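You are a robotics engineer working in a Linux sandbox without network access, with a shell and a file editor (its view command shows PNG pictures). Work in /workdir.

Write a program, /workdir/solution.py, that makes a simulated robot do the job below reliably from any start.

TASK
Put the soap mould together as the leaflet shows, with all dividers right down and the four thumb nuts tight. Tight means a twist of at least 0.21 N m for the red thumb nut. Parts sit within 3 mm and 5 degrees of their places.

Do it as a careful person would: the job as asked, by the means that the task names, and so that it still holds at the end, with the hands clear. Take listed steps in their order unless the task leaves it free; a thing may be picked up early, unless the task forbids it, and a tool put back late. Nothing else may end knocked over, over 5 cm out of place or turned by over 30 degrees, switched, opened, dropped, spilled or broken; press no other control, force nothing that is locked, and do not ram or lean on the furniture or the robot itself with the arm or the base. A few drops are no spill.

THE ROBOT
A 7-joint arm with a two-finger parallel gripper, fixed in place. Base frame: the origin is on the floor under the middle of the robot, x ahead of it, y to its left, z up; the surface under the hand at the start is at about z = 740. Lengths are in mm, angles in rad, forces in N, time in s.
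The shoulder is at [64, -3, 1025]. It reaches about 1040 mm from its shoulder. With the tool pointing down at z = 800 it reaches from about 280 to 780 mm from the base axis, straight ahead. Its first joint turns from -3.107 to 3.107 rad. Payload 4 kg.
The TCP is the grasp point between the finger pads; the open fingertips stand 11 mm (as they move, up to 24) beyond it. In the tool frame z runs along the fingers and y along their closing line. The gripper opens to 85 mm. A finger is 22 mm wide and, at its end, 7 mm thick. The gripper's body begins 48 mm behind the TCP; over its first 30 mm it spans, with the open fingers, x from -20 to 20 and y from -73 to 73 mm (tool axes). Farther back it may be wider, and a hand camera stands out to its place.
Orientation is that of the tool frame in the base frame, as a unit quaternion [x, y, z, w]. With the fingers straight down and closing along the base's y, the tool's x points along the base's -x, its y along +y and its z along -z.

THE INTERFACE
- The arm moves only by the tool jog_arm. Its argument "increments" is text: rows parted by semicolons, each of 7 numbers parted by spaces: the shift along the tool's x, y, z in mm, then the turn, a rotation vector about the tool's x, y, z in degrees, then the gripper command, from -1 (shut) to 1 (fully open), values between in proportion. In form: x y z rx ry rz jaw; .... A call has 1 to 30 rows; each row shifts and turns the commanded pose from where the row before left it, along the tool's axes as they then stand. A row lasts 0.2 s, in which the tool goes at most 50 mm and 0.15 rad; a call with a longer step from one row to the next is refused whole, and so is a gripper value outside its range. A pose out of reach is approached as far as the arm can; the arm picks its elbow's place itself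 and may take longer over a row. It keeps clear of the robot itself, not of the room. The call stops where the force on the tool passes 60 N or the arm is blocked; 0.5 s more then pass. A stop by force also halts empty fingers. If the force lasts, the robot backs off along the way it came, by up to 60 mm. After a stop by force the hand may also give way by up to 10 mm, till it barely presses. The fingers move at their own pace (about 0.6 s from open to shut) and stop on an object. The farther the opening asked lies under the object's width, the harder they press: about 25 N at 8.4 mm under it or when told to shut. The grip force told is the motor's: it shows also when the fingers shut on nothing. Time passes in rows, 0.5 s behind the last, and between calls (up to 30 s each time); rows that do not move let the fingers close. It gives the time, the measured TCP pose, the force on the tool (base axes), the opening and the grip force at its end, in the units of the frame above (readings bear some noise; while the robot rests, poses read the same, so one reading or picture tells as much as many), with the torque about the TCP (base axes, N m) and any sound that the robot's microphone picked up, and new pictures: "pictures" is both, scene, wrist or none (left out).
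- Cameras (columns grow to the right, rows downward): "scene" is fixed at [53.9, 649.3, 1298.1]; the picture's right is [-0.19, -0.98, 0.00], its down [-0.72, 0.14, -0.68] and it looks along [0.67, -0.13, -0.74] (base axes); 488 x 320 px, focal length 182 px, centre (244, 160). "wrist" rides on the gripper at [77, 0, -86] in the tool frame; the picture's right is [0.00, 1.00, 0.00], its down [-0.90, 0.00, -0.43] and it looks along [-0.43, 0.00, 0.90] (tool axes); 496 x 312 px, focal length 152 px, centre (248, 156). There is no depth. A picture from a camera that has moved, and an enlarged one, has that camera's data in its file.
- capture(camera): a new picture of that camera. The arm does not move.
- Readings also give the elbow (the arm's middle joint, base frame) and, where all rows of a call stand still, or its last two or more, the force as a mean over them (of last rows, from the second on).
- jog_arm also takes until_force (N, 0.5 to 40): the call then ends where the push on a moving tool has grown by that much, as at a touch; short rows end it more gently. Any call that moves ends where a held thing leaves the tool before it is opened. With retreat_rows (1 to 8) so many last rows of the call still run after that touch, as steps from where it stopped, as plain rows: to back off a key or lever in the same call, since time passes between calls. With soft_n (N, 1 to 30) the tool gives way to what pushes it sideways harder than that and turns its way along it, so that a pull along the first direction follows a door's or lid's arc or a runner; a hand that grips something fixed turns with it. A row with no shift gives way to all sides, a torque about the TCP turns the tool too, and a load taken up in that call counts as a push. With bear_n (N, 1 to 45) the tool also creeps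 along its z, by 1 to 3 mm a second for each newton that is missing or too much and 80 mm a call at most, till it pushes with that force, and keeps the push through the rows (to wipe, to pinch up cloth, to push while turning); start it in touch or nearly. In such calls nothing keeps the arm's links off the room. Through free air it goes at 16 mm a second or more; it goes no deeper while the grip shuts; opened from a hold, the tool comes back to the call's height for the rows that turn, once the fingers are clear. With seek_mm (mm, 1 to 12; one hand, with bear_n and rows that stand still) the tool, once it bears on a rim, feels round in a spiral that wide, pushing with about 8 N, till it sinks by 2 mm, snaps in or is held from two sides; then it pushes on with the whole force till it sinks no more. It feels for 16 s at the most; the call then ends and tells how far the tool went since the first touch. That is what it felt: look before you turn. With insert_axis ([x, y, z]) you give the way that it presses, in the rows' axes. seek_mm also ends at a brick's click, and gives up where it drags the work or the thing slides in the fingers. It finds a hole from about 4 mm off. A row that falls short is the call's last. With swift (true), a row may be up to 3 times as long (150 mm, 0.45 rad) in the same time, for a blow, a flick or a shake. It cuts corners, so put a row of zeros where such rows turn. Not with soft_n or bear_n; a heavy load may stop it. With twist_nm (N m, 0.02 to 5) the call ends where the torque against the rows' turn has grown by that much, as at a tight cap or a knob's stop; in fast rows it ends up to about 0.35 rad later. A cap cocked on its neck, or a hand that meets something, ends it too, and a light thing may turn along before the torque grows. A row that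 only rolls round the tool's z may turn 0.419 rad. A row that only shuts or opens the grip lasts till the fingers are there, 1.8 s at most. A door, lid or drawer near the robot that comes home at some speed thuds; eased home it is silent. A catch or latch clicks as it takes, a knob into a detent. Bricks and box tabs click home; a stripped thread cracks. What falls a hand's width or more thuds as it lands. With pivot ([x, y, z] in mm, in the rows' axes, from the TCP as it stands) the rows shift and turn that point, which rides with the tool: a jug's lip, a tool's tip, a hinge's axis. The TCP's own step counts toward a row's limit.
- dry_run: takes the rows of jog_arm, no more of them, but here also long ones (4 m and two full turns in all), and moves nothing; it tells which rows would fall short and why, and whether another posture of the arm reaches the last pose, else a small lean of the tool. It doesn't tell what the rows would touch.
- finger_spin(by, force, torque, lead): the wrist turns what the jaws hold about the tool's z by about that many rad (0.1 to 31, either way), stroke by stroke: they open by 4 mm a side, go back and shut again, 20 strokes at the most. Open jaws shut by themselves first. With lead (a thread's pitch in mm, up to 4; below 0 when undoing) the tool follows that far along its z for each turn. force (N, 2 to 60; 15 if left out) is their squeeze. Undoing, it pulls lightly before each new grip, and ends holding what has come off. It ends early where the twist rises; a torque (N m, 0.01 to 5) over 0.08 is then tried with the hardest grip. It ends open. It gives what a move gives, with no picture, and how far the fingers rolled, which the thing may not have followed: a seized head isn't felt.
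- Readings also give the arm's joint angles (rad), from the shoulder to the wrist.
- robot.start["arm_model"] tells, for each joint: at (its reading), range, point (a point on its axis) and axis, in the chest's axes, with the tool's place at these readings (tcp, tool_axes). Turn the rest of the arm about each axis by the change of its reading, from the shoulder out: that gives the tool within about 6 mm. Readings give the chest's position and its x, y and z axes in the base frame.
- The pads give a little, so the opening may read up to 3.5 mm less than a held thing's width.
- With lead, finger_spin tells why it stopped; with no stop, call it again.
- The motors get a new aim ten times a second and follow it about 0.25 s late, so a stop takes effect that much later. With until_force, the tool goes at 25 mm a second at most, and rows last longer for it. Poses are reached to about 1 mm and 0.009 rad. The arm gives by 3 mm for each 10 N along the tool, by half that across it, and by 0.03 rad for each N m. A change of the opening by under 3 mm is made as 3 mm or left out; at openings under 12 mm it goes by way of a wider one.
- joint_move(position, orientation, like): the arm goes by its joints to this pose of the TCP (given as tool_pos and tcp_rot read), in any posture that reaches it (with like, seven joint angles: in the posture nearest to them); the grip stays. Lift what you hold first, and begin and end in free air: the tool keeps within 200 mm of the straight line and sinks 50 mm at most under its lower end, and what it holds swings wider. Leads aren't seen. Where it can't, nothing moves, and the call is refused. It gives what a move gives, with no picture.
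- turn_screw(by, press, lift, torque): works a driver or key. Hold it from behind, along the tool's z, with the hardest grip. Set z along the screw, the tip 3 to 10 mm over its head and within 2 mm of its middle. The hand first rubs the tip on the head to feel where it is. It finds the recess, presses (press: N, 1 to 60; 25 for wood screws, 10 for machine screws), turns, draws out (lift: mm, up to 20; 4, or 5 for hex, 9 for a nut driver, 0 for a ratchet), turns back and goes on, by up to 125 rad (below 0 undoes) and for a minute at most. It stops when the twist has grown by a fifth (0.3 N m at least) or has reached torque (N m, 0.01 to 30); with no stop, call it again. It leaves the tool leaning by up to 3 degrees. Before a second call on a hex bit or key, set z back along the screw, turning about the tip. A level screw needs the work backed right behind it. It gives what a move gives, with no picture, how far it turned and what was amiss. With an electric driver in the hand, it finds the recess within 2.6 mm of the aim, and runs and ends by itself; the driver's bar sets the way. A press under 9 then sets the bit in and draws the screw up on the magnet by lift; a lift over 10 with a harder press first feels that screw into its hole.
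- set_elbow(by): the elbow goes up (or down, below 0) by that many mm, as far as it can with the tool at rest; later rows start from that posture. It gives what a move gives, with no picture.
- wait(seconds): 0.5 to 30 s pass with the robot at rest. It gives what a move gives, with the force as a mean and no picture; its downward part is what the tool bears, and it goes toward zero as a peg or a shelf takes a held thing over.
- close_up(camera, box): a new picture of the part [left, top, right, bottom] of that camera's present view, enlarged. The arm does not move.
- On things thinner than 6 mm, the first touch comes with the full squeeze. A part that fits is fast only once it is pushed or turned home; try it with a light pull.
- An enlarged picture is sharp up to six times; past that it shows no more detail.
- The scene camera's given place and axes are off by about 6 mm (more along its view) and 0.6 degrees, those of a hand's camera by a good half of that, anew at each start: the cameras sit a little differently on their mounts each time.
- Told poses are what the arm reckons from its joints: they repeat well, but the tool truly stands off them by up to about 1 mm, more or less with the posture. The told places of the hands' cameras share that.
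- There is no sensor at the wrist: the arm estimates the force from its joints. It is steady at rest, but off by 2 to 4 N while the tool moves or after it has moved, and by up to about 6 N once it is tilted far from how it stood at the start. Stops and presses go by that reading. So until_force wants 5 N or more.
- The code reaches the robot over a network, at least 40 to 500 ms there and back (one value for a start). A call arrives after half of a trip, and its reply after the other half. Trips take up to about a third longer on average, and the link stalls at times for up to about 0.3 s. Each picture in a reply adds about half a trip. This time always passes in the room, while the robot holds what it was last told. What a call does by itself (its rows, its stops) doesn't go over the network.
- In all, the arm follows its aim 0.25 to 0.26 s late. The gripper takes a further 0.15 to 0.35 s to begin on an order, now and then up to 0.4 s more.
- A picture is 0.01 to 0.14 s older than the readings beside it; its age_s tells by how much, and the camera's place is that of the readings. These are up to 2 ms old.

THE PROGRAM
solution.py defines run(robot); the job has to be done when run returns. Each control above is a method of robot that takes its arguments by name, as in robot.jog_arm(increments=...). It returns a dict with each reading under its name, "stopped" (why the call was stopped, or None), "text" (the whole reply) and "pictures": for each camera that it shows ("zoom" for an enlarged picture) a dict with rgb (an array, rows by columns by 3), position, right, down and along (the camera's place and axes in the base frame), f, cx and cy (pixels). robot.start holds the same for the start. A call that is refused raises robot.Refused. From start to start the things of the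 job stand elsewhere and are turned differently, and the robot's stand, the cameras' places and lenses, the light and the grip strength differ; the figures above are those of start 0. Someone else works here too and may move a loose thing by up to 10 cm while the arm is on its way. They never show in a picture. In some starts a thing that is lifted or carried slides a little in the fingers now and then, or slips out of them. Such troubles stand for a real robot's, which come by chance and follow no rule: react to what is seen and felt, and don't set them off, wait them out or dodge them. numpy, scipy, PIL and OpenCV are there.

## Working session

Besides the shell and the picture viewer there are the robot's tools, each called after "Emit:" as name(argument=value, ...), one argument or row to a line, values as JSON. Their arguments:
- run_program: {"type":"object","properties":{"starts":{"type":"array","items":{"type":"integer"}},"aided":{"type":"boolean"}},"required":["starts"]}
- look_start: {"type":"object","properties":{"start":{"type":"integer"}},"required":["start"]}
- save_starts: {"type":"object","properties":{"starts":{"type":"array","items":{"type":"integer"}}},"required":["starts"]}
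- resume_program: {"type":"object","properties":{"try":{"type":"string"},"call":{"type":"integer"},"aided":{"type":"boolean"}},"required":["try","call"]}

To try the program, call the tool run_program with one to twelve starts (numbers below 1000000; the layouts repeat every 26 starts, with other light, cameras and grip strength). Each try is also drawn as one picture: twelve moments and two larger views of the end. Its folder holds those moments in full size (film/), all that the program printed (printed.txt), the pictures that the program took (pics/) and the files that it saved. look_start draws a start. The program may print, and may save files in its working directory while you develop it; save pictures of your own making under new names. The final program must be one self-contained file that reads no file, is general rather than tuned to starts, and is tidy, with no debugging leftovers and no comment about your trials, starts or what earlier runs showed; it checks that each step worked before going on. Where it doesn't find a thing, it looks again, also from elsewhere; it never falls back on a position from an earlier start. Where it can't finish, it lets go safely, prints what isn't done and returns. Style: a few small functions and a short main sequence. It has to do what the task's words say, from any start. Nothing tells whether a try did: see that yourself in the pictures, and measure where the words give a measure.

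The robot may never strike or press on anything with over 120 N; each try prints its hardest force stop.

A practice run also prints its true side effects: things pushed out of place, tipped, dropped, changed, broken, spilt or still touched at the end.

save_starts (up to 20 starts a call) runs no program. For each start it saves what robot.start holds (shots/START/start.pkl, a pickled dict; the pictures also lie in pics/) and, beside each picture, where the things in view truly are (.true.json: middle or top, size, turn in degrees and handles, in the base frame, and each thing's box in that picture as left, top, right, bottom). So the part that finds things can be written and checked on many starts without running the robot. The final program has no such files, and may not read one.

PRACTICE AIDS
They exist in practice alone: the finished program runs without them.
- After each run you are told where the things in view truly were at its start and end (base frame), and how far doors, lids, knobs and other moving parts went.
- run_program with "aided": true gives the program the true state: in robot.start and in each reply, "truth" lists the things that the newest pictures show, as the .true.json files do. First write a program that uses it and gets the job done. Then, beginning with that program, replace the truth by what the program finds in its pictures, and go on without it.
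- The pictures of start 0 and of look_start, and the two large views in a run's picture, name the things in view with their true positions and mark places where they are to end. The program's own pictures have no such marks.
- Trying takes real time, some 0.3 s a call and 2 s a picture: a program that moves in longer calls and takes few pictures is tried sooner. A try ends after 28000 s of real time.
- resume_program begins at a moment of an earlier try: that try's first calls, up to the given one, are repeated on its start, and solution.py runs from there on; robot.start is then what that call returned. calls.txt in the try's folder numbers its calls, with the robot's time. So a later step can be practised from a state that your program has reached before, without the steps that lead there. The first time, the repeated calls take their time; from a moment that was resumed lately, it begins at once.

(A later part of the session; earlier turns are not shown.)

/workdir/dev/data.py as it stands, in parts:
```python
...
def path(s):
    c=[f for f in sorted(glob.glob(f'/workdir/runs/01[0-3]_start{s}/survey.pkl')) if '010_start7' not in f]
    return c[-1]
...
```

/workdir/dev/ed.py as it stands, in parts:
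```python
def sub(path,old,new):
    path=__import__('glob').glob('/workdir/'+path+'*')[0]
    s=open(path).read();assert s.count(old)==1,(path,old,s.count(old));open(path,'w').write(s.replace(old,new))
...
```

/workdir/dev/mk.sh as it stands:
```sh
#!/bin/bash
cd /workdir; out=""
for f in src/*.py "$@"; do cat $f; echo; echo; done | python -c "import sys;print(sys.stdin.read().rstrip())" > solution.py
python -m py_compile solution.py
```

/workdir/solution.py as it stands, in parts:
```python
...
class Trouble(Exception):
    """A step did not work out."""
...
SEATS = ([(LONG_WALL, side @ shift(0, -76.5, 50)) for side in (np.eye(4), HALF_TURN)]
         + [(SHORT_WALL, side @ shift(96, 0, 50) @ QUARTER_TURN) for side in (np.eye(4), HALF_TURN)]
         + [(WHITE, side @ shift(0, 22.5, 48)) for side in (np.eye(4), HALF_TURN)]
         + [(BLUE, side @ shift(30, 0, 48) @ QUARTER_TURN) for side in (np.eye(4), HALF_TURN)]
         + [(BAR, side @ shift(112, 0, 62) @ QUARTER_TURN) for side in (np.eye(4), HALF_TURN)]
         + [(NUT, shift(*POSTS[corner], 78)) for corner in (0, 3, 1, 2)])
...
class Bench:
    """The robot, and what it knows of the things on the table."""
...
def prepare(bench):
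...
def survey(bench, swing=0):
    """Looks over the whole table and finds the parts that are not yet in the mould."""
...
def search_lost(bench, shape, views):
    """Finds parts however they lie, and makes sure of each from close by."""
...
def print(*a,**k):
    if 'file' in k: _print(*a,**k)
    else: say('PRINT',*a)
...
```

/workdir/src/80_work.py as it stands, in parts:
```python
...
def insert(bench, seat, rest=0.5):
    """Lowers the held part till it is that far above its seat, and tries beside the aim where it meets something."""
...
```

```bash
cd /workdir; cat src/70_bench.py src/75_plan.py
```

```text
# ---------------------------------------------------------------- knowing where things are

TABLE = 740.0


class Bench:
    """The robot, and what it knows of the things on the table."""

    def __init__(self, robot):
        self.arm = Arm(robot)
        self.camera = Camera(self.arm)
        self.board = Part(BOARD, shift(*self.arm.pose[:2, 3], TABLE + BOARD.size[2]))
        self.holders, self.loose, self.seated = [], [], {}
        self.held = self.hold = self.origin = None
        self.unsure = False

    @property
    def table(self):
        return self.board.pose[2, 3] - BOARD.size[2]

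    @property
    def mould(self):
        return [self.board, *self.seated.values()]

    @property
    def parts(self):
        return self.mould + self.holders + self.loose

    def missing(self, shape):
        return sum(kind is shape for kind, _ in SEATS) - sum(part.shape is shape for part in self.parts)

    def travel(self, goal):
        """Goes to the tool pose above all parts, and short of the leaflet behind the board."""
        arm = self.arm
        hanging = 40
        if max(tilt(goal), tilt(arm.pose)) > 35 * DEG:
            hanging = norm(apply(self.hold, self.held.shape.bounds), axis=1).max() if self.held else 70
        height = max(part.outline[:, 2].max() for part in self.parts if part is not self.held) + hanging + 42
        near = norm(goal[:2, 3] - arm.pose[:2, 3]) < 120 and norm(gap(goal, arm.pose)[3:]) < 30 * DEG
        radius = norm(self.board.middle[:2] - arm.shoulder[:2]) - 40
        if not near and min(tilt(goal), tilt(arm.pose)) > 35 * DEG:
            arm.go(*arm.route(arm.cartesian([radius, arm.bearing(arm.pose[:3, 3]), height, 0, 0, 0, 0]), height))
        arm.go(*arm.route(goal, height, np.inf if near else radius))
        if arm.askew:
            arm.straighten()
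            arm.go(*arm.route(goal, height, radius))


def find_pad(bench):
    """Places the board by its pink pad, if the camera shows all of that."""
    view = bench.camera.tile([0, 0, *bench.camera.size])
    for outline in blobs(view, "pink"):
        points = view.on_level(outline, bench.board.pose[2, 3])[:, :2].astype(np.float32)
        middle, sides, angle = cv2.minAreaRect(points)
        if max(sides) > 90 and cv2.contourArea(points) > 6000:
            bench.board.pose = shift(*middle, bench.board.pose[2, 3]) @ turn(z=(angle + 90 * (sides[0] < sides[1])) * DEG)
            return np.allclose(sorted(sides), (135, 180), rtol=0.08)
    return None


def find_board(bench):
    """Looks round for the board, and then at it from above."""
    arm, board = bench.arm, bench.board
    first = arm.bearing(arm.pose[:3, 3])
    for swing in (0, -50, 50, -100, 100):
        arm.go(*arm.route(arm.cartesian([430, first + swing * DEG, TABLE + 360, 0, 0, 0, 0]), TABLE + 350))
        for _ in range(3):
            if find_pad(bench) is None:
                break
            above = shift(*board.middle) @ turn(z=arm.bearing(board.middle)) @ shift(-110, 0, 330) @ DOWN
            arm.go(*arm.route(arm.in_reach(above), TABLE + 330))
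            if find_pad(bench):
                if np.sin(arm.bearing(board.middle) - heading(board.pose)) < 0:
                    board.pose = board.pose @ HALF_TURN
                return
    raise Trouble("the board is not to be seen")


def calibrate_camera(bench):
    arm, board, views = bench.arm, bench.board, []
    for facing, lean, back in ((-130, 0, 0), (-60, 0, 180), (0, -30, 0), (60, 0, 180), (130, 0, 0)):
        foot = shift(*board.pose[:3, 3]) @ turn(z=arm.bearing(board.middle)) @ shift(-back)
        tool = foot @ turn(z=facing * DEG) @ turn(y=lean * DEG) @ shift(-70, 0, 210) @ DOWN
        bench.travel(arm.in_reach(tool, board.middle))
        views += bench.camera.shoot(board.outline, 2)
        if facing == -130:
            fit([board], views, [], [10, 10, 0, 0, 0, 4], [10, 10, 0, 0, 0, 4])
    return calibrate(bench.camera, board, views) > 0.8


def prepare(bench):
    bench.arm.grip(85)
    bench.arm.straighten()
    for _ in range(3):
        find_board(bench)
        if calibrate_camera(bench):
            return
    raise Trouble("the camera could not be calibrated on the board")


def panorama(bench, swing):
    """Views of the whole table, from places that are turned by the swing about the robot."""
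    arm, views = bench.arm, []
    width, height = bench.camera.size / 3
    places = [(380, angle, 0) for angle in (-42, 0, 42)] + [(620, angle, -15) for angle in (42, 14, -14, -42)]
    for radius, angle, lean in places:
        bearing = arm.bearing(bench.board.middle) + (angle + swing) * DEG
        bench.travel(arm.in_reach(arm.cartesian([radius, bearing, bench.table + 345, 0, 0, lean * DEG, 0])))
        views += [bench.camera.tile([left, top, left + width, top + height])
                  for left in (width / 2, width * 1.5) for top in (0, height)]
    return views


def views_over(bench, middle, facing, points, places):
    """Views of the points from places above the middle, with the camera's side of the hand facing that way."""
    arm, views = bench.arm, []
    tools = [shift(*middle) @ turn(z=facing) @ shift(ahead - 70, aside, 180) @ DOWN for ahead, aside in places]
    for tool in sorted(tools, key=lambda tool: norm(tool[:3, 3] - arm.pose[:3, 3])):
        bench.travel(arm.in_reach(tool, middle))
        views += bench.camera.shoot(points, 3)
    return views


def refit(bench, part, views, span, lean=0.0):
    """Fits a part that may have shifted by the span, and tipped by the lean."""
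    spin = 0 if part.shape is NUT else span / 2
    upward = np.eye(3)[np.argmax(abs(part.pose[2, :3]))]
    return fit([part], views, bench.parts, np.r_[span * (1 - upward), spin * upward],
               np.r_[span * (1 - upward) + (0.1 + lean) * upward, spin * upward + lean * (1 - upward)])


def refit_mould(bench, views, span):
    spin = min(span / 2, 15)
    return fit(bench.mould, views, bench.parts, [span, span, 0, 0, 0, spin], [span, span, 0.1, 0.01, 0.01, spin])


def track_mould(bench, views):
    """Follows the board, with all that sits on it, to where the views show it."""
    start = bench.board.pose
    for span in (8, 25, 50, 100):
        if refit_mould(bench, views, span) > 0.5:
            return
        move(bench.mould, gap(bench.board.pose, start))
    raise Trouble("the board is not to be seen")


def survey(bench, swing=0):
    """Looks over the whole table and finds the parts that are not yet in the mould."""
    views = panorama(bench, swing)
    track_mould(bench, views)
    bench.loose = [part for part in bench.loose if refit(bench, part, views, 2) > 0.5]
    for shape, top in STANDING.items():
        if bench.missing(shape):
            bench.loose += find(shape, bench.missing(shape), views, bench.mould + bench.loose, [bench.table + top])
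    dividers = [part for part in bench.loose if "divider" in part.shape.name]
    if len(dividers) == 4 and not bench.holders:
        middle = np.mean([part.middle[:2] for part in dividers], 0)
        bench.holders = [Part(HOLDER, shift(*middle, bench.table + 22) @ turn(z=heading(dividers[0].pose)) @ QUARTER_TURN)]
    return views


def search_lost(bench, shape, views):
    """Finds parts however they lie, and makes sure of each from close by."""
    heights, rolls = bench.table + np.arange(2, 110, 2), np.arange(0, 360, 6) * DEG
    for part in find(shape, bench.missing(shape), views, bench.parts, heights, rolls):
        close = views_over(bench, part.middle, bench.arm.bearing(part.middle), part.outline, ((-50, -70), (-50, 70), (50, 0)))
        if refit(bench, part, views + close, 3, lean=3) > 0.4:
            bench.loose.append(part)


def review(bench, index, part):
    """Looks whether the part is right down in its seat, and counts it as seated if so."""
    board, trials = bench.board, []
    foot = (board.pose @ SEATS[index][1])[:3, 3] - [0, 0, SEATS[index][1][2, 3]]
    views = views_over(bench, foot, heading(board.pose) + np.pi / 2, board.outline, ((-10, -70), (70, 70)))
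    track_mould(bench, views)
    for each in bench.mould:
        refit(bench, each, views, 0.9)
    seat = board.pose @ SEATS[index][1]
    for height in (0, 3, 6, 9):
        part.pose = raised(seat, height)
        trials.append((refit(bench, part, views, 1.5, lean=1) - 0.02 * part.error(seat)[2], part.pose))
    quality, part.pose = max(trials, key=lambda trial: trial[0])
    if quality < 0.4:
        raise Trouble(f"the {part.shape.name} is not where it was put")
    if (part.error(seat) < [2.7, 2.7, 2.3]).all():
        bench.loose.remove(part)
        bench.seated[index] = part
# ---------------------------------------------------------------- planning a grasp

Plan = namedtuple("Plan", "cost pose tool width opening goal")
HOPELESS = 200


def distances(points, boxes):
    """Distance from each point to the nearest box, below zero inside it."""
    outside = np.maximum(boxes[:, 0] - points[:, None], points[:, None] - boxes[:, 1])
    return (norm(np.maximum(outside, 0), axis=2) + np.minimum(outside.max(2), 0)).min(1)


def clearance(bench, tool, opening, parts):
    """The least distance between the hand, here and on its way in or out, and the table or the parts."""
    hand = hand_boxes(opening) - [[0, 0, 45], [0, 0, 0]]
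    corners = apply(tool, [corner for each in hand for corner in itertools.product(*each.T)])
    least = corners[:, 2].min() - bench.table
    for part in parts:
        if least > -1 and norm(part.middle - tool[:3, 3]) < (450 if tilt(tool) > 35 * DEG else 300):
            least = min(least, distances(apply(inv(tool), part.outline), hand).min(),
                        distances(apply(inv(part.pose), corners), part.shape.boxes).min())
    return least


def grasps(shape):
    """Tool poses in the part's frame, each with the width between the pads and a cost."""
    length, thickness, height = shape.size
    sides = [(np.eye(4), thickness, height)]
    if height > 20:
        sides += [(shift(0, side * thickness / 2, -height / 2) @ turn(x=-side * np.pi / 2), height, thickness) for side in (-1, 1)]
    offsets = [offset for offset in range(-105, 106, 15) if abs(offset) < length / 2 - 10]
    pitches = np.radians([0, -40, 40] if shape is NUT else [0, -12, 12, -24, 24, -40, 40])
    for (side, width, room), offset, pitch in itertools.product(sides, offsets, pitches):
        cost = abs(offset) / 30 + (offset / 25) ** 2 + abs(pitch) / (16 * DEG)
        deepest = min(room - min(1.5, room / 6) - 11 * abs(np.sin(pitch)), 11.5 if shape is NUT else 30)
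        for depth in [30, 22] if deepest == 30 else [deepest] if deepest > 0.45 * room else []:
            for facing in [np.eye(4)] if shape is NUT else [np.eye(4), HALF_TURN]:
                tip = side @ shift(offset, 0, -depth) @ facing @ turn(y=pitch) @ DOWN
                yield tip @ shift(z=-fingertip(width)), width, cost + 2 * (depth == 22)


def awkwardness(arm, tool, lean_price):
    """A cost for a tool pose that is tilted, out of reach or near the end of a wrist joint's range."""
    if tilt(tool) > 95 * DEG:
        return HOPELESS
    leant = arm.in_reach(tool)
    angles = abs(arm.wrist_angles(leant)) / DEG
    cramped = tilt(tool) > 35 * DEG and norm((arm.wrist(tool) - arm.shoulder)[:2]) < arm.span[0] + 30
    return (tilt(tool) / (32 * DEG) + lean_price * norm(gap(tool, leant)[3:]) / DEG
            + np.maximum(angles - [125, 100, 125], 0).sum() / 8 + HOPELESS * (cramped or (angles > [160, 114, 171]).any()))


def plan(bench, part, goals):
    """The best way to take the part and bring it to one of the goals, which are poses on the board."""
    arm, shape, options = bench.arm, part.shape, []
    others = [other for other in bench.parts if other is not part]
    poses = [part.pose @ same for same in symmetries(shape)]
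    screwing = shape is NUT and len(goals) == 1
    for grasp, width, cost in grasps(shape):
        takes = [(awkwardness(arm, pose @ grasp, 0.4 if shape is LONG_WALL else 1.5), pose) for pose in poses]
        for take_cost, pose in [take for take in takes if take[0] < HOPELESS]:
            for goal in goals:
                put = bench.board.pose @ goal @ grasp
                put_cost = awkwardness(arm, raised(put, shape.size[2] + 10), 0 if screwing else 5)
                options.append((cost + take_cost + put_cost, pose, pose @ grasp, width, put, goal))
    best = Plan(HOPELESS, *[None] * 5)
    for cost, pose, take, width, put, goal in sorted(options, key=lambda option: option[0]):
        if cost >= best.cost:
            break
        tool = arm.in_reach(take)
        opening = min(width + 10 + 35 * abs(tool[:3, 2] @ take[:3, 1]), 85)
        room = clearance(bench, tool, opening, bench.parts)
        room = min(room, clearance(bench, put, width + 10, others) + 1.5) if room > -1 else room
        cost += 3 * max(3 - room, 0) + HOPELESS * (room < -1) + 320 * abs(tool[:3, 2] @ pose[:3, 0]) * screwing
        if cost < best.cost:
            best = Plan(cost, pose, tool, width, opening, goal)
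    return best


def rests(bench, shape):
    """Poses on the board in which a fallen part can be stood up for a better grasp."""
    length, thickness, height = shape.size
    poses = []
    if 0 in bench.seated and height > 20:
        poses += [shift(0, -77.5, 50 + height) @ turn(z=angle * DEG) for angle in range(0, 360, 15) if 25 < angle % 90 < 65]
    if shape is NUT:
        poses += [shift(x, 0, 62 + height) @ turn(z=angle * DEG) for x in (-112, 112) for angle in range(0, 360, 45)]
    if shape is LONG_WALL:
        poses += [turn(z=angle * DEG) @ shift(height / 2, 0, length / 2) @ turn(y=np.pi / 2) for angle in range(0, 360, 20)]
    return poses
```

```bash
cd /workdir; cat src/80_work.py src/90_main.py; cat dev/debug.py
```

```text
# ---------------------------------------------------------------- handling the parts

GUIDES = {SHORT_WALL: {LONG_WALL: (96, 4)}, WHITE: {SHORT_WALL: (22.5, 2)}, BLUE: {LONG_WALL: (30, 4), WHITE: (30, 0)}}
NUDGES = [(0, 0), (0, 0.7), (0, -0.7), (1, 0), (-1, 0), (2.2, 0), (-2.2, 0), (1, 0.8), (-1, -0.8), (1, -0.8), (-1, 0.8), (0, 1.5), (0, -1.5)]
TIGHT = 0.4


def inspect(bench, part, span):
    if refit(bench, part, bench.camera.shoot(part.outline, 3 if span > 4 else 2), span) < 0.35:
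        raise Trouble(f"the {part.shape.name} is not where it was")


def in_pads(shape, hold):
    """The pose in the tool frame that a part takes once the pads have squared it up."""
    middle = apply(hold, shape.bounds.mean(0))
    across = hold[:3, np.argmax(abs(hold[1, :3]))]
    axis = np.cross(across * np.sign(across[1]), [0, 1, 0])
    return shift(*middle * [1, 0, 1]) @ turn(*unit(axis) * np.arcsin(norm(axis))) @ shift(*-middle) @ hold


def grasp(bench, part, goals):
    """Looks at the part, grips it, and returns the goal that the grip was chosen for."""
    arm, name = bench.arm, part.shape.name
    way = plan(bench, part, goals)
    above = way.tool @ shift(z=-110) if tilt(way.tool) > 35 * DEG else raised(way.tool, 120)
    bench.travel(arm.in_reach(above, part.middle))
    inspect(bench, part, 7)
    way = plan(bench, part, goals)
    if way.cost >= HOPELESS:
        raise Trouble(f"the fingers cannot get at the {name}")
    part.pose, hold = way.pose, inv(way.tool) @ way.pose
    arm.grip(way.opening)
    bench.travel(arm.in_reach(way.tool @ shift(z=-90), part.middle))
    blocked = arm.feel(arm.in_reach(way.tool @ shift(z=-42)), force=8, step=6)
    inspect(bench, part, 2)
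    tool = part.pose @ inv(hold)
    if blocked or arm.feel(arm.in_reach(tool @ shift(z=-34)), force=8) or arm.feel(tool, force=8, step=4):
        raise Trouble(f"the fingers met something at the {name}")
    if "divider" in name and way.width == part.shape.size[2]:
        arm.feel(tool @ shift(z=6), force=5, step=1)
    arm.grip(0)
    if not max(way.width - 4, 2) < arm.width < way.width + 2.5:
        raise Trouble(f"the fingers missed the {name}")
    bench.held, bench.hold, bench.origin = part, in_pads(part.shape, inv(arm.pose) @ part.pose), part.pose
    measure_hold(bench)
    return way.goal


def measure_hold(bench):
    """Measures where the part sits between the pads that have just closed on it."""
    views, part = bench.camera.centre_column(), bench.held
    part.pose = views[0].tool @ bench.hold
    by_tool_axes = [[1.1, 1.1, 0], [0, 0, 0], [0.5, 0.5, 0.2], [0.05, 0.1, 0.3] if part.shape is not NUT else [0, 0, 0]]
    fit([part], views, [], *(by_tool_axes @ abs(bench.hold[:3, :3])).reshape(2, 6))
    bench.hold = inv(views[0].tool) @ part.pose


def check_hold(bench):
    """Measures how the part has slid or swivelled between the pads, by its edges that run from pad to pad."""
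    views, part = bench.camera.centre_column(), bench.held
    pads = views[0].tool @ shift(z=9)
    part.pose, closing = views[0].tool @ bench.hold, pads[:3, 1]
    seen = [Sight(view, part, []) for view in views]
    points = np.vstack([sight.points[abs(sight.directions @ closing) > 0.9] for sight in seen])
    down = unit(np.cross(closing, np.cross([0, 0, -1], closing)))
    drifts, slides = np.mgrid[-6:7, -5:92].reshape(2, -1) * 0.3
    shifts, options = np.outer(slides, down) + np.outer(drifts, np.cross(closing, down)), []
    for swivel in [0] if part.shape is NUT else np.arange(-20, 21) * 0.4:
        change = pads @ turn(y=swivel * DEG) @ inv(pads)
        moved = apply(change, points) + shifts[:, None]
        total, count = agreement(views, moved, np.broadcast_to(closing, moved.shape))
        scores = (total / np.maximum(count, 1)).sum(1) / (len(points) + 1)
        changed = drifts ** 2 + slides ** 2 + swivel ** 2 > 0.4
        scores *= 1 - changed * (0.1 + 0.05 * drifts ** 2 + 0.003 * abs(slides) + 0.01 * abs(swivel))
        best = scores.argmax()
        options.append((scores[best], shift(*shifts[best]) @ change if changed[best] else np.eye(4)))
    score, change = max(options, key=lambda option: option[0])
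    if score < 0.25:
        raise Trouble(f"the {part.shape.name} has moved in the fingers")
    bench.hold = inv(views[0].tool) @ change @ part.pose


def lift(bench, height=30):
    """Draws the held part up between the planes of the pads."""
    arm = bench.arm
    up = arm.aim[2, :3] * [1, tilt(arm.aim) > 35 * DEG, 1]
    arm.go(arm.in_reach(arm.aim @ shift(*unit(up) * height)), step=8)


def let_go(bench):
    arm, part = bench.arm, bench.held
    part.pose, bench.held = arm.pose @ bench.hold, None
    arm.grip(arm.gripped + 10 if arm.gripped else arm.jaw)
    arm.go(arm.in_reach(arm.aim @ shift(z=-45)), step=10)


def bring_over(bench, pose, height):
    """Carries the held part to that height over the pose, and measures how it is held by now."""
    bench.travel(bench.arm.in_reach(raised(pose, height) @ inv(bench.hold)))
    check_hold(bench)


def lower(bench, pose, heights, step):
    """Lowers the held part over the pose from height to height. Returns whether it met something."""
    arm = bench.arm
    return any(arm.feel(arm.in_reach(raised(pose, height) @ inv(bench.hold)), force=6, step=step) for height in heights)


def set_down(bench, pose):
    try:
        bring_over(bench, pose, 60)
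    except Trouble:
        if bench.arm.width < bench.arm.gripped - 2.5:
            raise
    lower(bench, pose, (25, 5), 3) or lower(bench, pose, (-2, -15), 1)
    let_go(bench)


def measure_seat(bench, seat, span):
    """The pose that the held part has to take: over its posts, or in line with the grooves as they stand."""
    shape, views = bench.held.shape, bench.camera.shoot(bench.board.outline, 2)
    bench.held.pose = bench.arm.pose @ bench.hold
    if refit_mould(bench, views, span) < 0.4:
        raise Trouble("the board is not where it was")
    goal, grooves, along = bench.board.pose @ seat, [], []
    for guide in bench.seated.values():
        if guide.shape in GUIDES.get(shape, ()):
            fit([guide], views, bench.parts, [0] * 6, [0.3, 0.3, 0, 0, 0, 0.1])
            x, y = GUIDES[shape][guide.shape]
            grooves.append(min(apply(inv(goal) @ guide.pose, [[x, y, 0], [-x, y, 0]]), key=lambda point: abs(point[1])))
            along += [grooves[-1][0]] * (guide.shape is WHITE)
    if not grooves:
        return goal
    slope, across = np.polyfit(*np.transpose(grooves)[:2], 1)
    return goal @ shift(np.mean(along or 0), across) @ turn(z=slope)


def height_over(bench, pose):
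    return (inv(pose) @ bench.arm.pose @ bench.hold)[2, 3]


def insert(bench, seat, rest=0.5):
    """Lowers the held part till it is that far above its seat, and tries beside the aim where it meets something."""
    part = bench.held
    entry = (50 if part.shape in GUIDES else POST_HEIGHT) - seat[2, 3] + part.shape.size[2]
    bring_over(bench, bench.board.pose @ seat, POST_HEIGHT + 35 - seat[2, 3] + part.shape.size[2])
    lower(bench, measure_seat(bench, seat, 8), [entry + 10], 4)
    check_hold(bench)
    goal, height = measure_seat(bench, seat, 2), entry + 6
    for along, across in NUDGES:
        aim = goal @ shift(along, across)
        bench.arm.go(bench.arm.in_reach(raised(aim, height) @ inv(bench.hold)), step=4)
        stages = [stage for stage in (entry + 2, entry - 6, 28, 18) if rest + 3 < stage < height - 1]
        touched = lower(bench, aim, sorted(stages, reverse=True) + [rest], 1.3)
        if not touched or height_over(bench, goal) < 9:
            return
        lift(bench, 3)
        check_hold(bench)
        height = height_over(bench, goal)
    raise Trouble(f"the {part.shape.name} does not go in")


def tighten(bench):
    """Turns the nut until it has stopped the wrist at the full torque twice running."""
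    stops = 0
    for _ in range(9):
        stops = stops + 1 if "torque asked for" in bench.arm.spin(by=31, force=15, torque=TIGHT, lead=1) else 0
        if stops == 2:
            return
    raise Trouble("the thumb nut does not get tight")


def unscrew(bench):
    arm = bench.arm
    for _ in range(6):
        arm.spin(by=-31, force=25, torque=2 * TIGHT, lead=-1)
        if arm.width < NUT.size[0] + 2:
            return arm.grip(0)
    raise Trouble("the thumb nut does not come off")


def drag(bench, part):
    """Presses on a part that the fingers cannot take, and draws it to where there is room and reach."""
    arm, others = bench.arm, [other for other in bench.parts if other is not part]

    def merit(step):
        rooms = [min(distances(apply(inv(other.pose), part.outline + share * step), other.shape.boxes).min() for other in others)
                 for share in (0.3, 0.6, 1)]
        radius = norm((part.middle + step - arm.shoulder)[:2])
        return min(rooms[-1], 25) + 20 * min(*rooms, 0) - max(radius - 680, norm(bench.board.middle[:2]) - 160 - radius, 0)

    step = max((apply(turn(z=angle * DEG), [length, 0, 0]) for angle in range(0, 360, 20) for length in (25, 50, 80)), key=merit)
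    top = part.middle + [0, 0, min(part.shape.size / 2 / (abs(part.pose[2, :3]) + 1e-6))]
    tools = [arm.in_reach(shift(*top) @ turn(z=arm.bearing(top) + angle * DEG) @ DOWN @ shift(z=-fingertip(12)), top)
             for angle in (0, -30, 30, -60, 60, -90, 90)]
    tool = max(tools, key=lambda tool: min(clearance(bench, tool, 0, others), 5))
    arm.grip(0)
    bench.travel(arm.in_reach(tool @ shift(z=-60), top))
    if arm.feel(tool @ shift(z=-10), tool @ shift(z=14), step=2):
        arm.feel(shift(*step) @ arm.aim @ shift(z=1.5), force=12)
    raise Trouble(f"the {part.shape.name} had to be drawn out")


def on_board(bench, part):
    return (abs(apply(inv(bench.board.pose), part.core)[:, :2]) < BOARD.size[:2] / 2).all(1).any()


def fit_next(bench, index):
    """Brings a part to this seat, or else a fallen part to where it can be taken better."""
    shape, seat = SEATS[index]
    if shape is NUT:
        seat = seat @ turn(z=bench.arm.bearing((bench.board.pose @ seat)[:3, 3]) - heading(bench.board.pose) + np.pi / 2)
    parts = [part for part in bench.loose if part.shape is shape]
    parts = [part for part in parts if on_board(bench, part)] or parts
    if not parts:
        raise Trouble(f"the {shape.name} is not to be found")
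    for goals in ([seat], rests(bench, shape)):
        cost, part = min(((plan(bench, part, goals).cost, part) for part in parts), key=lambda pair: pair[0])
        if cost < HOPELESS:
            break
    else:
        drag(bench, part)
    goal = grasp(bench, part, goals)
    if shape is NUT and norm(apply(inv(bench.board.pose), part.middle)[:2] - POSTS, axis=1).min() < 5:
        unscrew(bench)
    lift(bench)
    if goal is not seat:
        return set_down(bench, bench.board.pose @ goal)
    insert(bench, seat, 7 if shape is NUT else 0.5)
    if shape is NUT:
        tighten(bench)
    let_go(bench)
    review(bench, index, part)


def free_hand(bench):
    """Puts back what the hand still holds, and lifts the hand clear."""
    arm, part = bench.arm, bench.held
    try:
        if part and arm.gripped and arm.width > arm.gripped - 2.5:
            lift(bench, 60)
            set_down(bench, bench.origin)
    except Trouble:
        pass
    if bench.held:
        bench.held.pose, bench.held = arm.pose @ bench.hold, None
    arm.grip(max(arm.jaw, arm.width + 10))
    arm.follow([arm.in_reach(arm.pose @ shift(z=-45))], step=10)
    arm.follow(arm.route(arm.in_reach(arm.cartesian([400, arm.bearing(arm.pose[:3, 3]), bench.table + 350, 0, 0, 0, 0])), bench.table + 350))


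def look_again(bench, swing):
    """Finds all parts anew after something has slipped, fallen or been moved."""
    spot = np.r_[bench.arm.pose[:2, 3], bench.table + 30]
    free_hand(bench)
    bench.arm.grip(85)
    bench.arm.straighten()
    views = survey(bench, swing)
    lost = [shape for shape in STANDING if bench.missing(shape)]
    if lost:
        around = spot + np.array(list(itertools.product(range(-150, 151, 30), range(-150, 151, 30), [0])))
        views += views_over(bench, spot + [0, 0, 40], bench.arm.bearing(spot), around, ((-50, -70), (-50, 70), (50, 0)))
    for shape in lost:
        search_lost(bench, shape, views)
    bench.unsure = False
# ---------------------------------------------------------------- the job

def fill_seat(bench, index):
    for swing in (0, 0, 0, 14, -14, 35, -35, 0, 0, 14, -14, 0):
        try:
            if bench.unsure:
                look_again(bench, swing)
            fit_next(bench, index)
        except (Trouble, bench.arm.robot.Refused) as trouble:
            print(f"Looking again: {trouble}.")
            bench.unsure = True
        if index in bench.seated:
            return
    raise Trouble(f"the {SEATS[index][0].name} could not be fitted")


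def run(robot):
    bench = Bench(robot)
    try:
        prepare(bench)
        survey(bench)
        for index in range(len(SEATS)):
            fill_seat(bench, index)
    except (Trouble, robot.Refused) as trouble:
        undone = [shape.name for index, (shape, _) in enumerate(SEATS) if index not in bench.seated]
        print(f"Stopped: {trouble}. Not in place: {', '.join(undone)}.")
    free_hand(bench)
import pickle,time,traceback
np.set_printoptions(suppress=True,linewidth=200,precision=2)
U=np.array([1,1,1,DEG,DEG,DEG]);B=[None];T0=time.time();CALLS=[0];NOW=[0];NFIT=[0];TRUTH=[[]];EVENTS=[];QS=[]
LOGFILE=open('log.txt','w',buffering=1);FITS=open('fits.pkl','wb')
def say(*a): print(f'[{NOW[0]:.0f} c{CALLS[0]}]',*a,file=LOGFILE)
def event(*a): say('EVENT',*a);EVENTS.append(f'[{NOW[0]:.0f}] '+' '.join(map(str,a)))
def rec(views): return [dict(call=v.call,pose=v.pose,tool=v.tool,opening=v.opening,focal=v.focal,centre=v.centre) for v in views]
def plist(P): return [(p.shape.name,p.pose) for p in P]
def dump(**k): pickle.dump(k,FITS);FITS.flush();NFIT[0]+=1
def hook(name,owner=None):
    def deco(f):
        orig=getattr(owner,name) if owner else globals()[name]
        def w(*a,**k): return f(orig,*a,**k)
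        if owner: setattr(owner,name,w)
        else: globals()[name]=w
    return deco
@hook('tile',Camera)
def _(o,self,box):
    v=o(self,box);v.call=CALLS[0];return v
@hook('fit')
def _(o,group,views,others,span,spread):
    part=group[0];g0=plist(group);p0=part.pose;q=o(group,views,others,span,spread)
    QS.append(q)
    if np.max(span)>1.6 or q<.3: say('  fit',NFIT[0],part.shape.name,'q%.2f'%q,gap(p0,part.pose)/U,'n',len(views))
    dump(kind='fit',shape=part.shape.name,p0=p0,p1=part.pose,group=g0,views=rec(views),others=plist([x for x in others if x is not part]),span=span,spread=spread,q=q)
    return q
def nearest_truth(part):
    T=[t for t in TRUTH[0] if t['name'].split()[-1]==part.shape.name.split()[-1] and t['name'].split()[0] in part.shape.name+'red']
    return min(T,key=lambda t:norm(part.middle-t['centre'])) if T else None
@hook('check_hold')
def _(o,bench):
    h0=bench.hold;c0=CALLS[0];TRUTH[0]=[]
    try: o(bench)
    finally:
        p=Part(bench.held.shape,bench.arm.pose@bench.hold);t=nearest_truth(p);R=bench.arm.pose[:3,:3];d=gap(h0,bench.hold)/U
        err=(np.array(t['centre'])-p.middle)@R if t else None
        say('  HOLD',NFIT[0],p.shape.name,'changed',d,'true-est',err,t and (t['tilt'],t['foot_top_z']))
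        if norm(d[:3])>1.5 or abs(d[4])>1 or (t and norm(err)>2.2): event('hold',p.shape.name,'changed',d[[0,2,4]].round(1),'err',err if err is None else err.round(1))
        dump(kind='hold',call=c0,shape=p.shape.name,h0=h0,h1=bench.hold,views=rec(COLUMN[0]),truth=t,width=bench.arm.width)
COLUMN=[None]
@hook('centre_column',Camera)
def _(o,self):
    COLUMN[0]=o(self);return COLUMN[0]
@hook('feel',Arm)
def _(o,self,*poses,**k):
    r=o(self,*poses,**k);say('  feel',k,r,'left',(poses[-1][:3,3]-self.pose[:3,3]),(gap(self.pose,poses[-1])/U)[3:],'F',self.reply['force'],'w',self.width);return r
@hook('go',Arm)
def _(o,self,*poses,**k):
    o(self,*poses,**k);g=gap(self.pose,poses[-1])/U
    if norm(g[:3])>3 or norm(g[3:])>2: event('short',g.round(1),self.reply['joint angles'],self.reply['text'][-200:])
@hook('grip',Arm)
def _(o,self,w):
    o(self,w);say('  grip',round(w,1),self.width,self.reply['gripper_force'],'F',self.reply['force'],'J',self.reply['joint angles'],'pred',self.wrist_angles(self.pose))
@hook('plan')
def _(o,bench,part,goals):
    t=time.time();w=o(bench,part,goals)
    say('  plan',part.shape.name,len(goals),'cost %.1f'%w.cost,*([] if w.pose is None else['w',w.width,'open %.0f'%w.opening,(gap(w.pose@DOWN,w.tool)/U).round(),'tilt %.0f'%(tilt(w.tool)/DEG)]),'%.1fs'%(time.time()-t));return w
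@hook('review')
def _(o,bench,index,part):
    TRUTH[0]=[]
    try: o(bench,index,part)
    finally:
        t=nearest_truth(part);e=min((gap(bench.board.pose@SEATS[index][1],part.pose@s)/U for s in symmetries(part.shape)),key=norm)
        say('PLACED',index,part.shape.name,index in bench.seated,e,t and t['foot_top_z'],np.round(QS[-4:],2))
        if index not in bench.seated or norm(e[:3])>2: event('placed',index,part.shape.name,index in bench.seated,e.round(1))
@hook('fit_next')
def _(o,bench,index):
    save_state(bench,index);say('PART',index,SEATS[index][0].name)
    try: o(bench,index)
    except Exception as e:
        event('trouble',index,str(e)[:100]);say(traceback.format_exc()[-600:] if not isinstance(e,Trouble) else [f.name for f in traceback.extract_tb(e.__traceback__) if f.name not in('w','_')]);raise
@hook('search_lost')
def _(o,bench,shape,views):
    T=[t for t in TRUTH[0] if t['name'].split()[-1]==shape.name.split()[-1]];T=list({tuple(t['centre']):t for t in T}.values())
    dump(kind='lost',shape=shape.name,views=rec(views),parts=plist(bench.parts),truth=T,table=bench.table,missing=bench.missing(shape));n=len(bench.loose);i=NFIT[0]-1
    o(bench,shape,views)
    event('lost',i,shape.name,'found',[(p.middle.round(),p.pose[2,:3].round(2),(p.middle-nearest_truth(p)['centre']).round(1) if nearest_truth(p) else None) for p in bench.loose[n:]])
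    say('   truth',T)
@hook('survey')
def _(o,bench,*a):
    TRUTH[0]=[];r=o(bench,*a);say('SURVEY missing',{s.name:bench.missing(s) for s in STANDING if bench.missing(s)});return r
@hook('calibrate')
def _(o,camera,board,views):
    q=o(camera,board,views);say('cal',q,gap(camera.told_mount,camera.mount)/U,board.pose[:3,3]);return q
def watch(robot):
    for name in('jog_arm','finger_spin','joint_move','wait','close_up','capture','set_elbow','dry_run'):
        def w(f=getattr(robot,name),name=name,**k):
            CALLS[0]+=1;r=f(**k);NOW[0]=r.get('time_s',NOW[0])
            if name=='close_up': TRUTH[0]=TRUTH[0]+r.get('truth',[]);return r
            tail=r['text'].split('chest axes')[-1].split('\n',1)[-1].split('truth')[0][:400].replace('\n',' | ')
            if name=='finger_spin': say('  spin',r['tool_pos'],r['ft_torque'],tail)
            elif any(x in r['text'].lower() for x in('thud','click','crack','sound','slid','slip','left the')): event('text',tail[:120])
            elif r['stopped'] and 'as much as was asked' not in r['stopped']: event('stop',r['stopped'][:120])
            return r
        setattr(robot,name,w)
SH={s.name:s for s in(BOARD,LONG_WALL,SHORT_WALL,WHITE,BLUE,BAR,NUT,HOLDER)}
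def save_state(b,index):
    st={k:v for k,v in b.arm.robot.start.items() if k!='pictures'};st['pictures']=dict(wrist=b.arm.robot.start['pictures']['wrist'])
    pickle.dump(dict(index=index,board=b.board.pose,holders=plist(b.holders),loose=plist(b.loose),seated={k:(p.shape.name,p.pose) for k,p in b.seated.items()},mount=b.camera.mount,jaw=b.arm.jaw,start=st,calls=CALLS[0]),open(f'state{CALLS[0]}.pkl','wb'))
def load_state(robot,name):
    d=pickle.load(open(name,'rb'));now=robot.start;robot.start=d['start'];b=Bench(robot);b.arm.read(now);b.arm.resync();mk=lambda L:[Part(SH[n],p) for n,p in L]
    b.board.pose=d['board'];b.holders=mk(d['holders']);b.loose=mk(d['loose']);b.seated={k:mk([v])[0] for k,v in d['seated'].items()};b.camera.mount=d['mount'];b.arm.jaw=d['jaw']
    return b,d['index']
_print=print
def print(*a,**k):
    if 'file' in k: _print(*a,**k)
    else: say('PRINT',*a)
def finish(b):
    _print('\n'.join(e[:170] for e in EVENTS[:14]));_print('seated',sorted(b.seated),'sim',NOW[0],'real',round(time.time()-T0))
def run(robot):
    watch(robot)
    if RESUME: b,first=load_state(robot,RESUME)
    else: b,first=Bench(robot),0
    B[0]=b
    try:
        if not RESUME: prepare(b);survey(b)
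        for index in range(first,LAST): fill_seat(b,index)
        PROBE(b)
    except (Trouble,robot.Refused) as e: event('STOPPED',e)
    except Exception: _print(traceback.format_exc()[-700:])
    free_hand(b);finish(b)
RESUME=None;PROBE=lambda b:0;LAST=14
@hook('drag')
def _(o,bench,part):
    event('drag',part.shape.name,part.middle.round(),part.pose[2,:3].round(2));o(bench,part)
@hook('straighten',Arm)
def _(o,self):
    j=self.reply['joint angles'];a=self.askew;o(self);say('  straighten',j,self.reply['joint angles'])
    if a and CALLS[0]>3: event('askew',j[:3],self.reply['joint angles'][:3])
```

```bash
cd /workdir; cat > src/90_main.py <<'EOF'
# ---------------------------------------------------------------- the job

def attempt(step, *arguments):
    """Runs a step and returns whether it went through. What stopped it is printed."""
    try:
        step(*arguments)
    except Exception as trouble:
        print(f"{step.__name__}: {trouble}.")
        return False
    return True


def fill_seat(bench, index):
    for swing in (0, 0, 0, 14, -14, 35, -35, 0, 0, 14, -14, 0):
        if not bench.unsure or attempt(look_again, bench, swing):
            bench.unsure = not attempt(fit_next, bench, index)
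        if index in bench.seated:
            return
    raise Trouble(f"the {SEATS[index][0].name} could not be fitted")


def assemble(bench):
    prepare(bench)
    survey(bench)
    for index in range(len(SEATS)):
        fill_seat(bench, index)


def run(robot):
    bench = Bench(robot)
    attempt(assemble, bench)
    attempt(free_hand, bench)
    undone = [shape.name for index, (shape, _) in enumerate(SEATS) if index not in bench.seated]
    print(f"Not in place: {', '.join(undone)}." if undone else "The mould is together and its nuts are tight.")
EOF
python - <<'EOF'
import sys; sys.path.insert(0,'dev')
from ed import *
sub('src/80',"""        search_lost(bench, shape, views)
    bench.unsure = False""","""        search_lost(bench, shape, views)""")
EOF
tail -5 src/80_work.py; dev/mk.sh; wc solution.py; cat dev/ed.py; cat dev/drop.py
```

```text
    if lost:
        around = spot + np.array(list(itertools.product(range(-150, 151, 30), range(-150, 151, 30), [0])))
        views += views_over(bench, spot + [0, 0, 40], bench.arm.bearing(spot), around, ((-50, -70), (-50, 70), (50, 0)))
    for shape in lost:
        search_lost(bench, shape, views)
 1360  8270 65625 solution.py
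def sub(path,old,new):
    path=__import__('glob').glob('/workdir/'+path+'*')[0]
    s=open(path).read();assert s.count(old)==1,(path,old,s.count(old));open(path,'w').write(s.replace(old,new))
def between(path,a,b,new):
    path=__import__('glob').glob('/workdir/'+path+'*')[0]
    s=open(path).read();i=s.index(a);j=s.index(b,i) if b else len(s);open(path,'w').write(s[:i]+new+s[j:])
# stress harness: lets go of parts on the way
DROP=dict(now=None,plan=None,done=set());KINDS=[(0,1,2,3),(4,5),(6,7),(8,9,10),(10,)];SHARE=.85;ROWS=(1,12);LAST=11
@hook('fit_next')
def _(o,bench,index):
    if DROP['plan'] is None:
        rng=np.random.default_rng(int(np.sum(bench.camera.picture['rgb']))+SEED)
        DROP['plan']={int(rng.choice(k)):int(rng.integers(*ROWS)) for k in KINDS if rng.random()<SHARE};say('DROPS',DROP['plan'])
    DROP['index']=index;return o(bench,index)
@hook('insert')
def _(o,bench,*a):
    i=DROP['index']
    if i in DROP['plan'] and i not in DROP['done']: DROP['done'].add(i);DROP['now']=DROP['plan'][i]
    return o(bench,*a)
@hook('send',Arm)
def _(o,self,poses,**k):
    n=DROP['now']
    if n is None: return o(self,poses,**k)
    DROP['now']=None;n=min(n,len(poses)-4);leg=[self.aim]+list(poses[:n+4])
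    rows=[list(gap(a,b)/ROW_UNITS)+[-1 if i<n else (self.gripped+6)/42.5-1] for i,(a,b) in enumerate(zip(leg,leg[1:]))]
    self.read(self.robot.jog_arm(increments=';'.join(' '.join('%.3f'%v for v in r) for r in rows)));self.gripped=0;self.grip(0);self.gripped=30;self.resync()
    raise Trouble('DROPPED at row %d'%n)
def tighten(bench): bench.arm.grip(36)
@hook('review')
def _(o,bench,index,part):
    if part.shape is NUT: bench.loose.remove(part);bench.seated[index]=part
    else: o(bench,index,part)
def fill_seat(bench,index):
    for swing in (0,0,0,14,-14,35,0,0):
        try:
            if bench.unsure: look_again(bench,swing)
            fit_next(bench,index)
        except (Trouble,bench.arm.robot.Refused) as trouble: bench.unsure=True
        if index in bench.seated: return
    raise Trouble('GAVE UP %d'%index)
def finish(b):
    open('events.txt','w').write('\n'.join(EVENTS));_print('seated',sorted(b.seated),'sim',NOW[0],'real',round(time.time()-T0))
SEED=0
```

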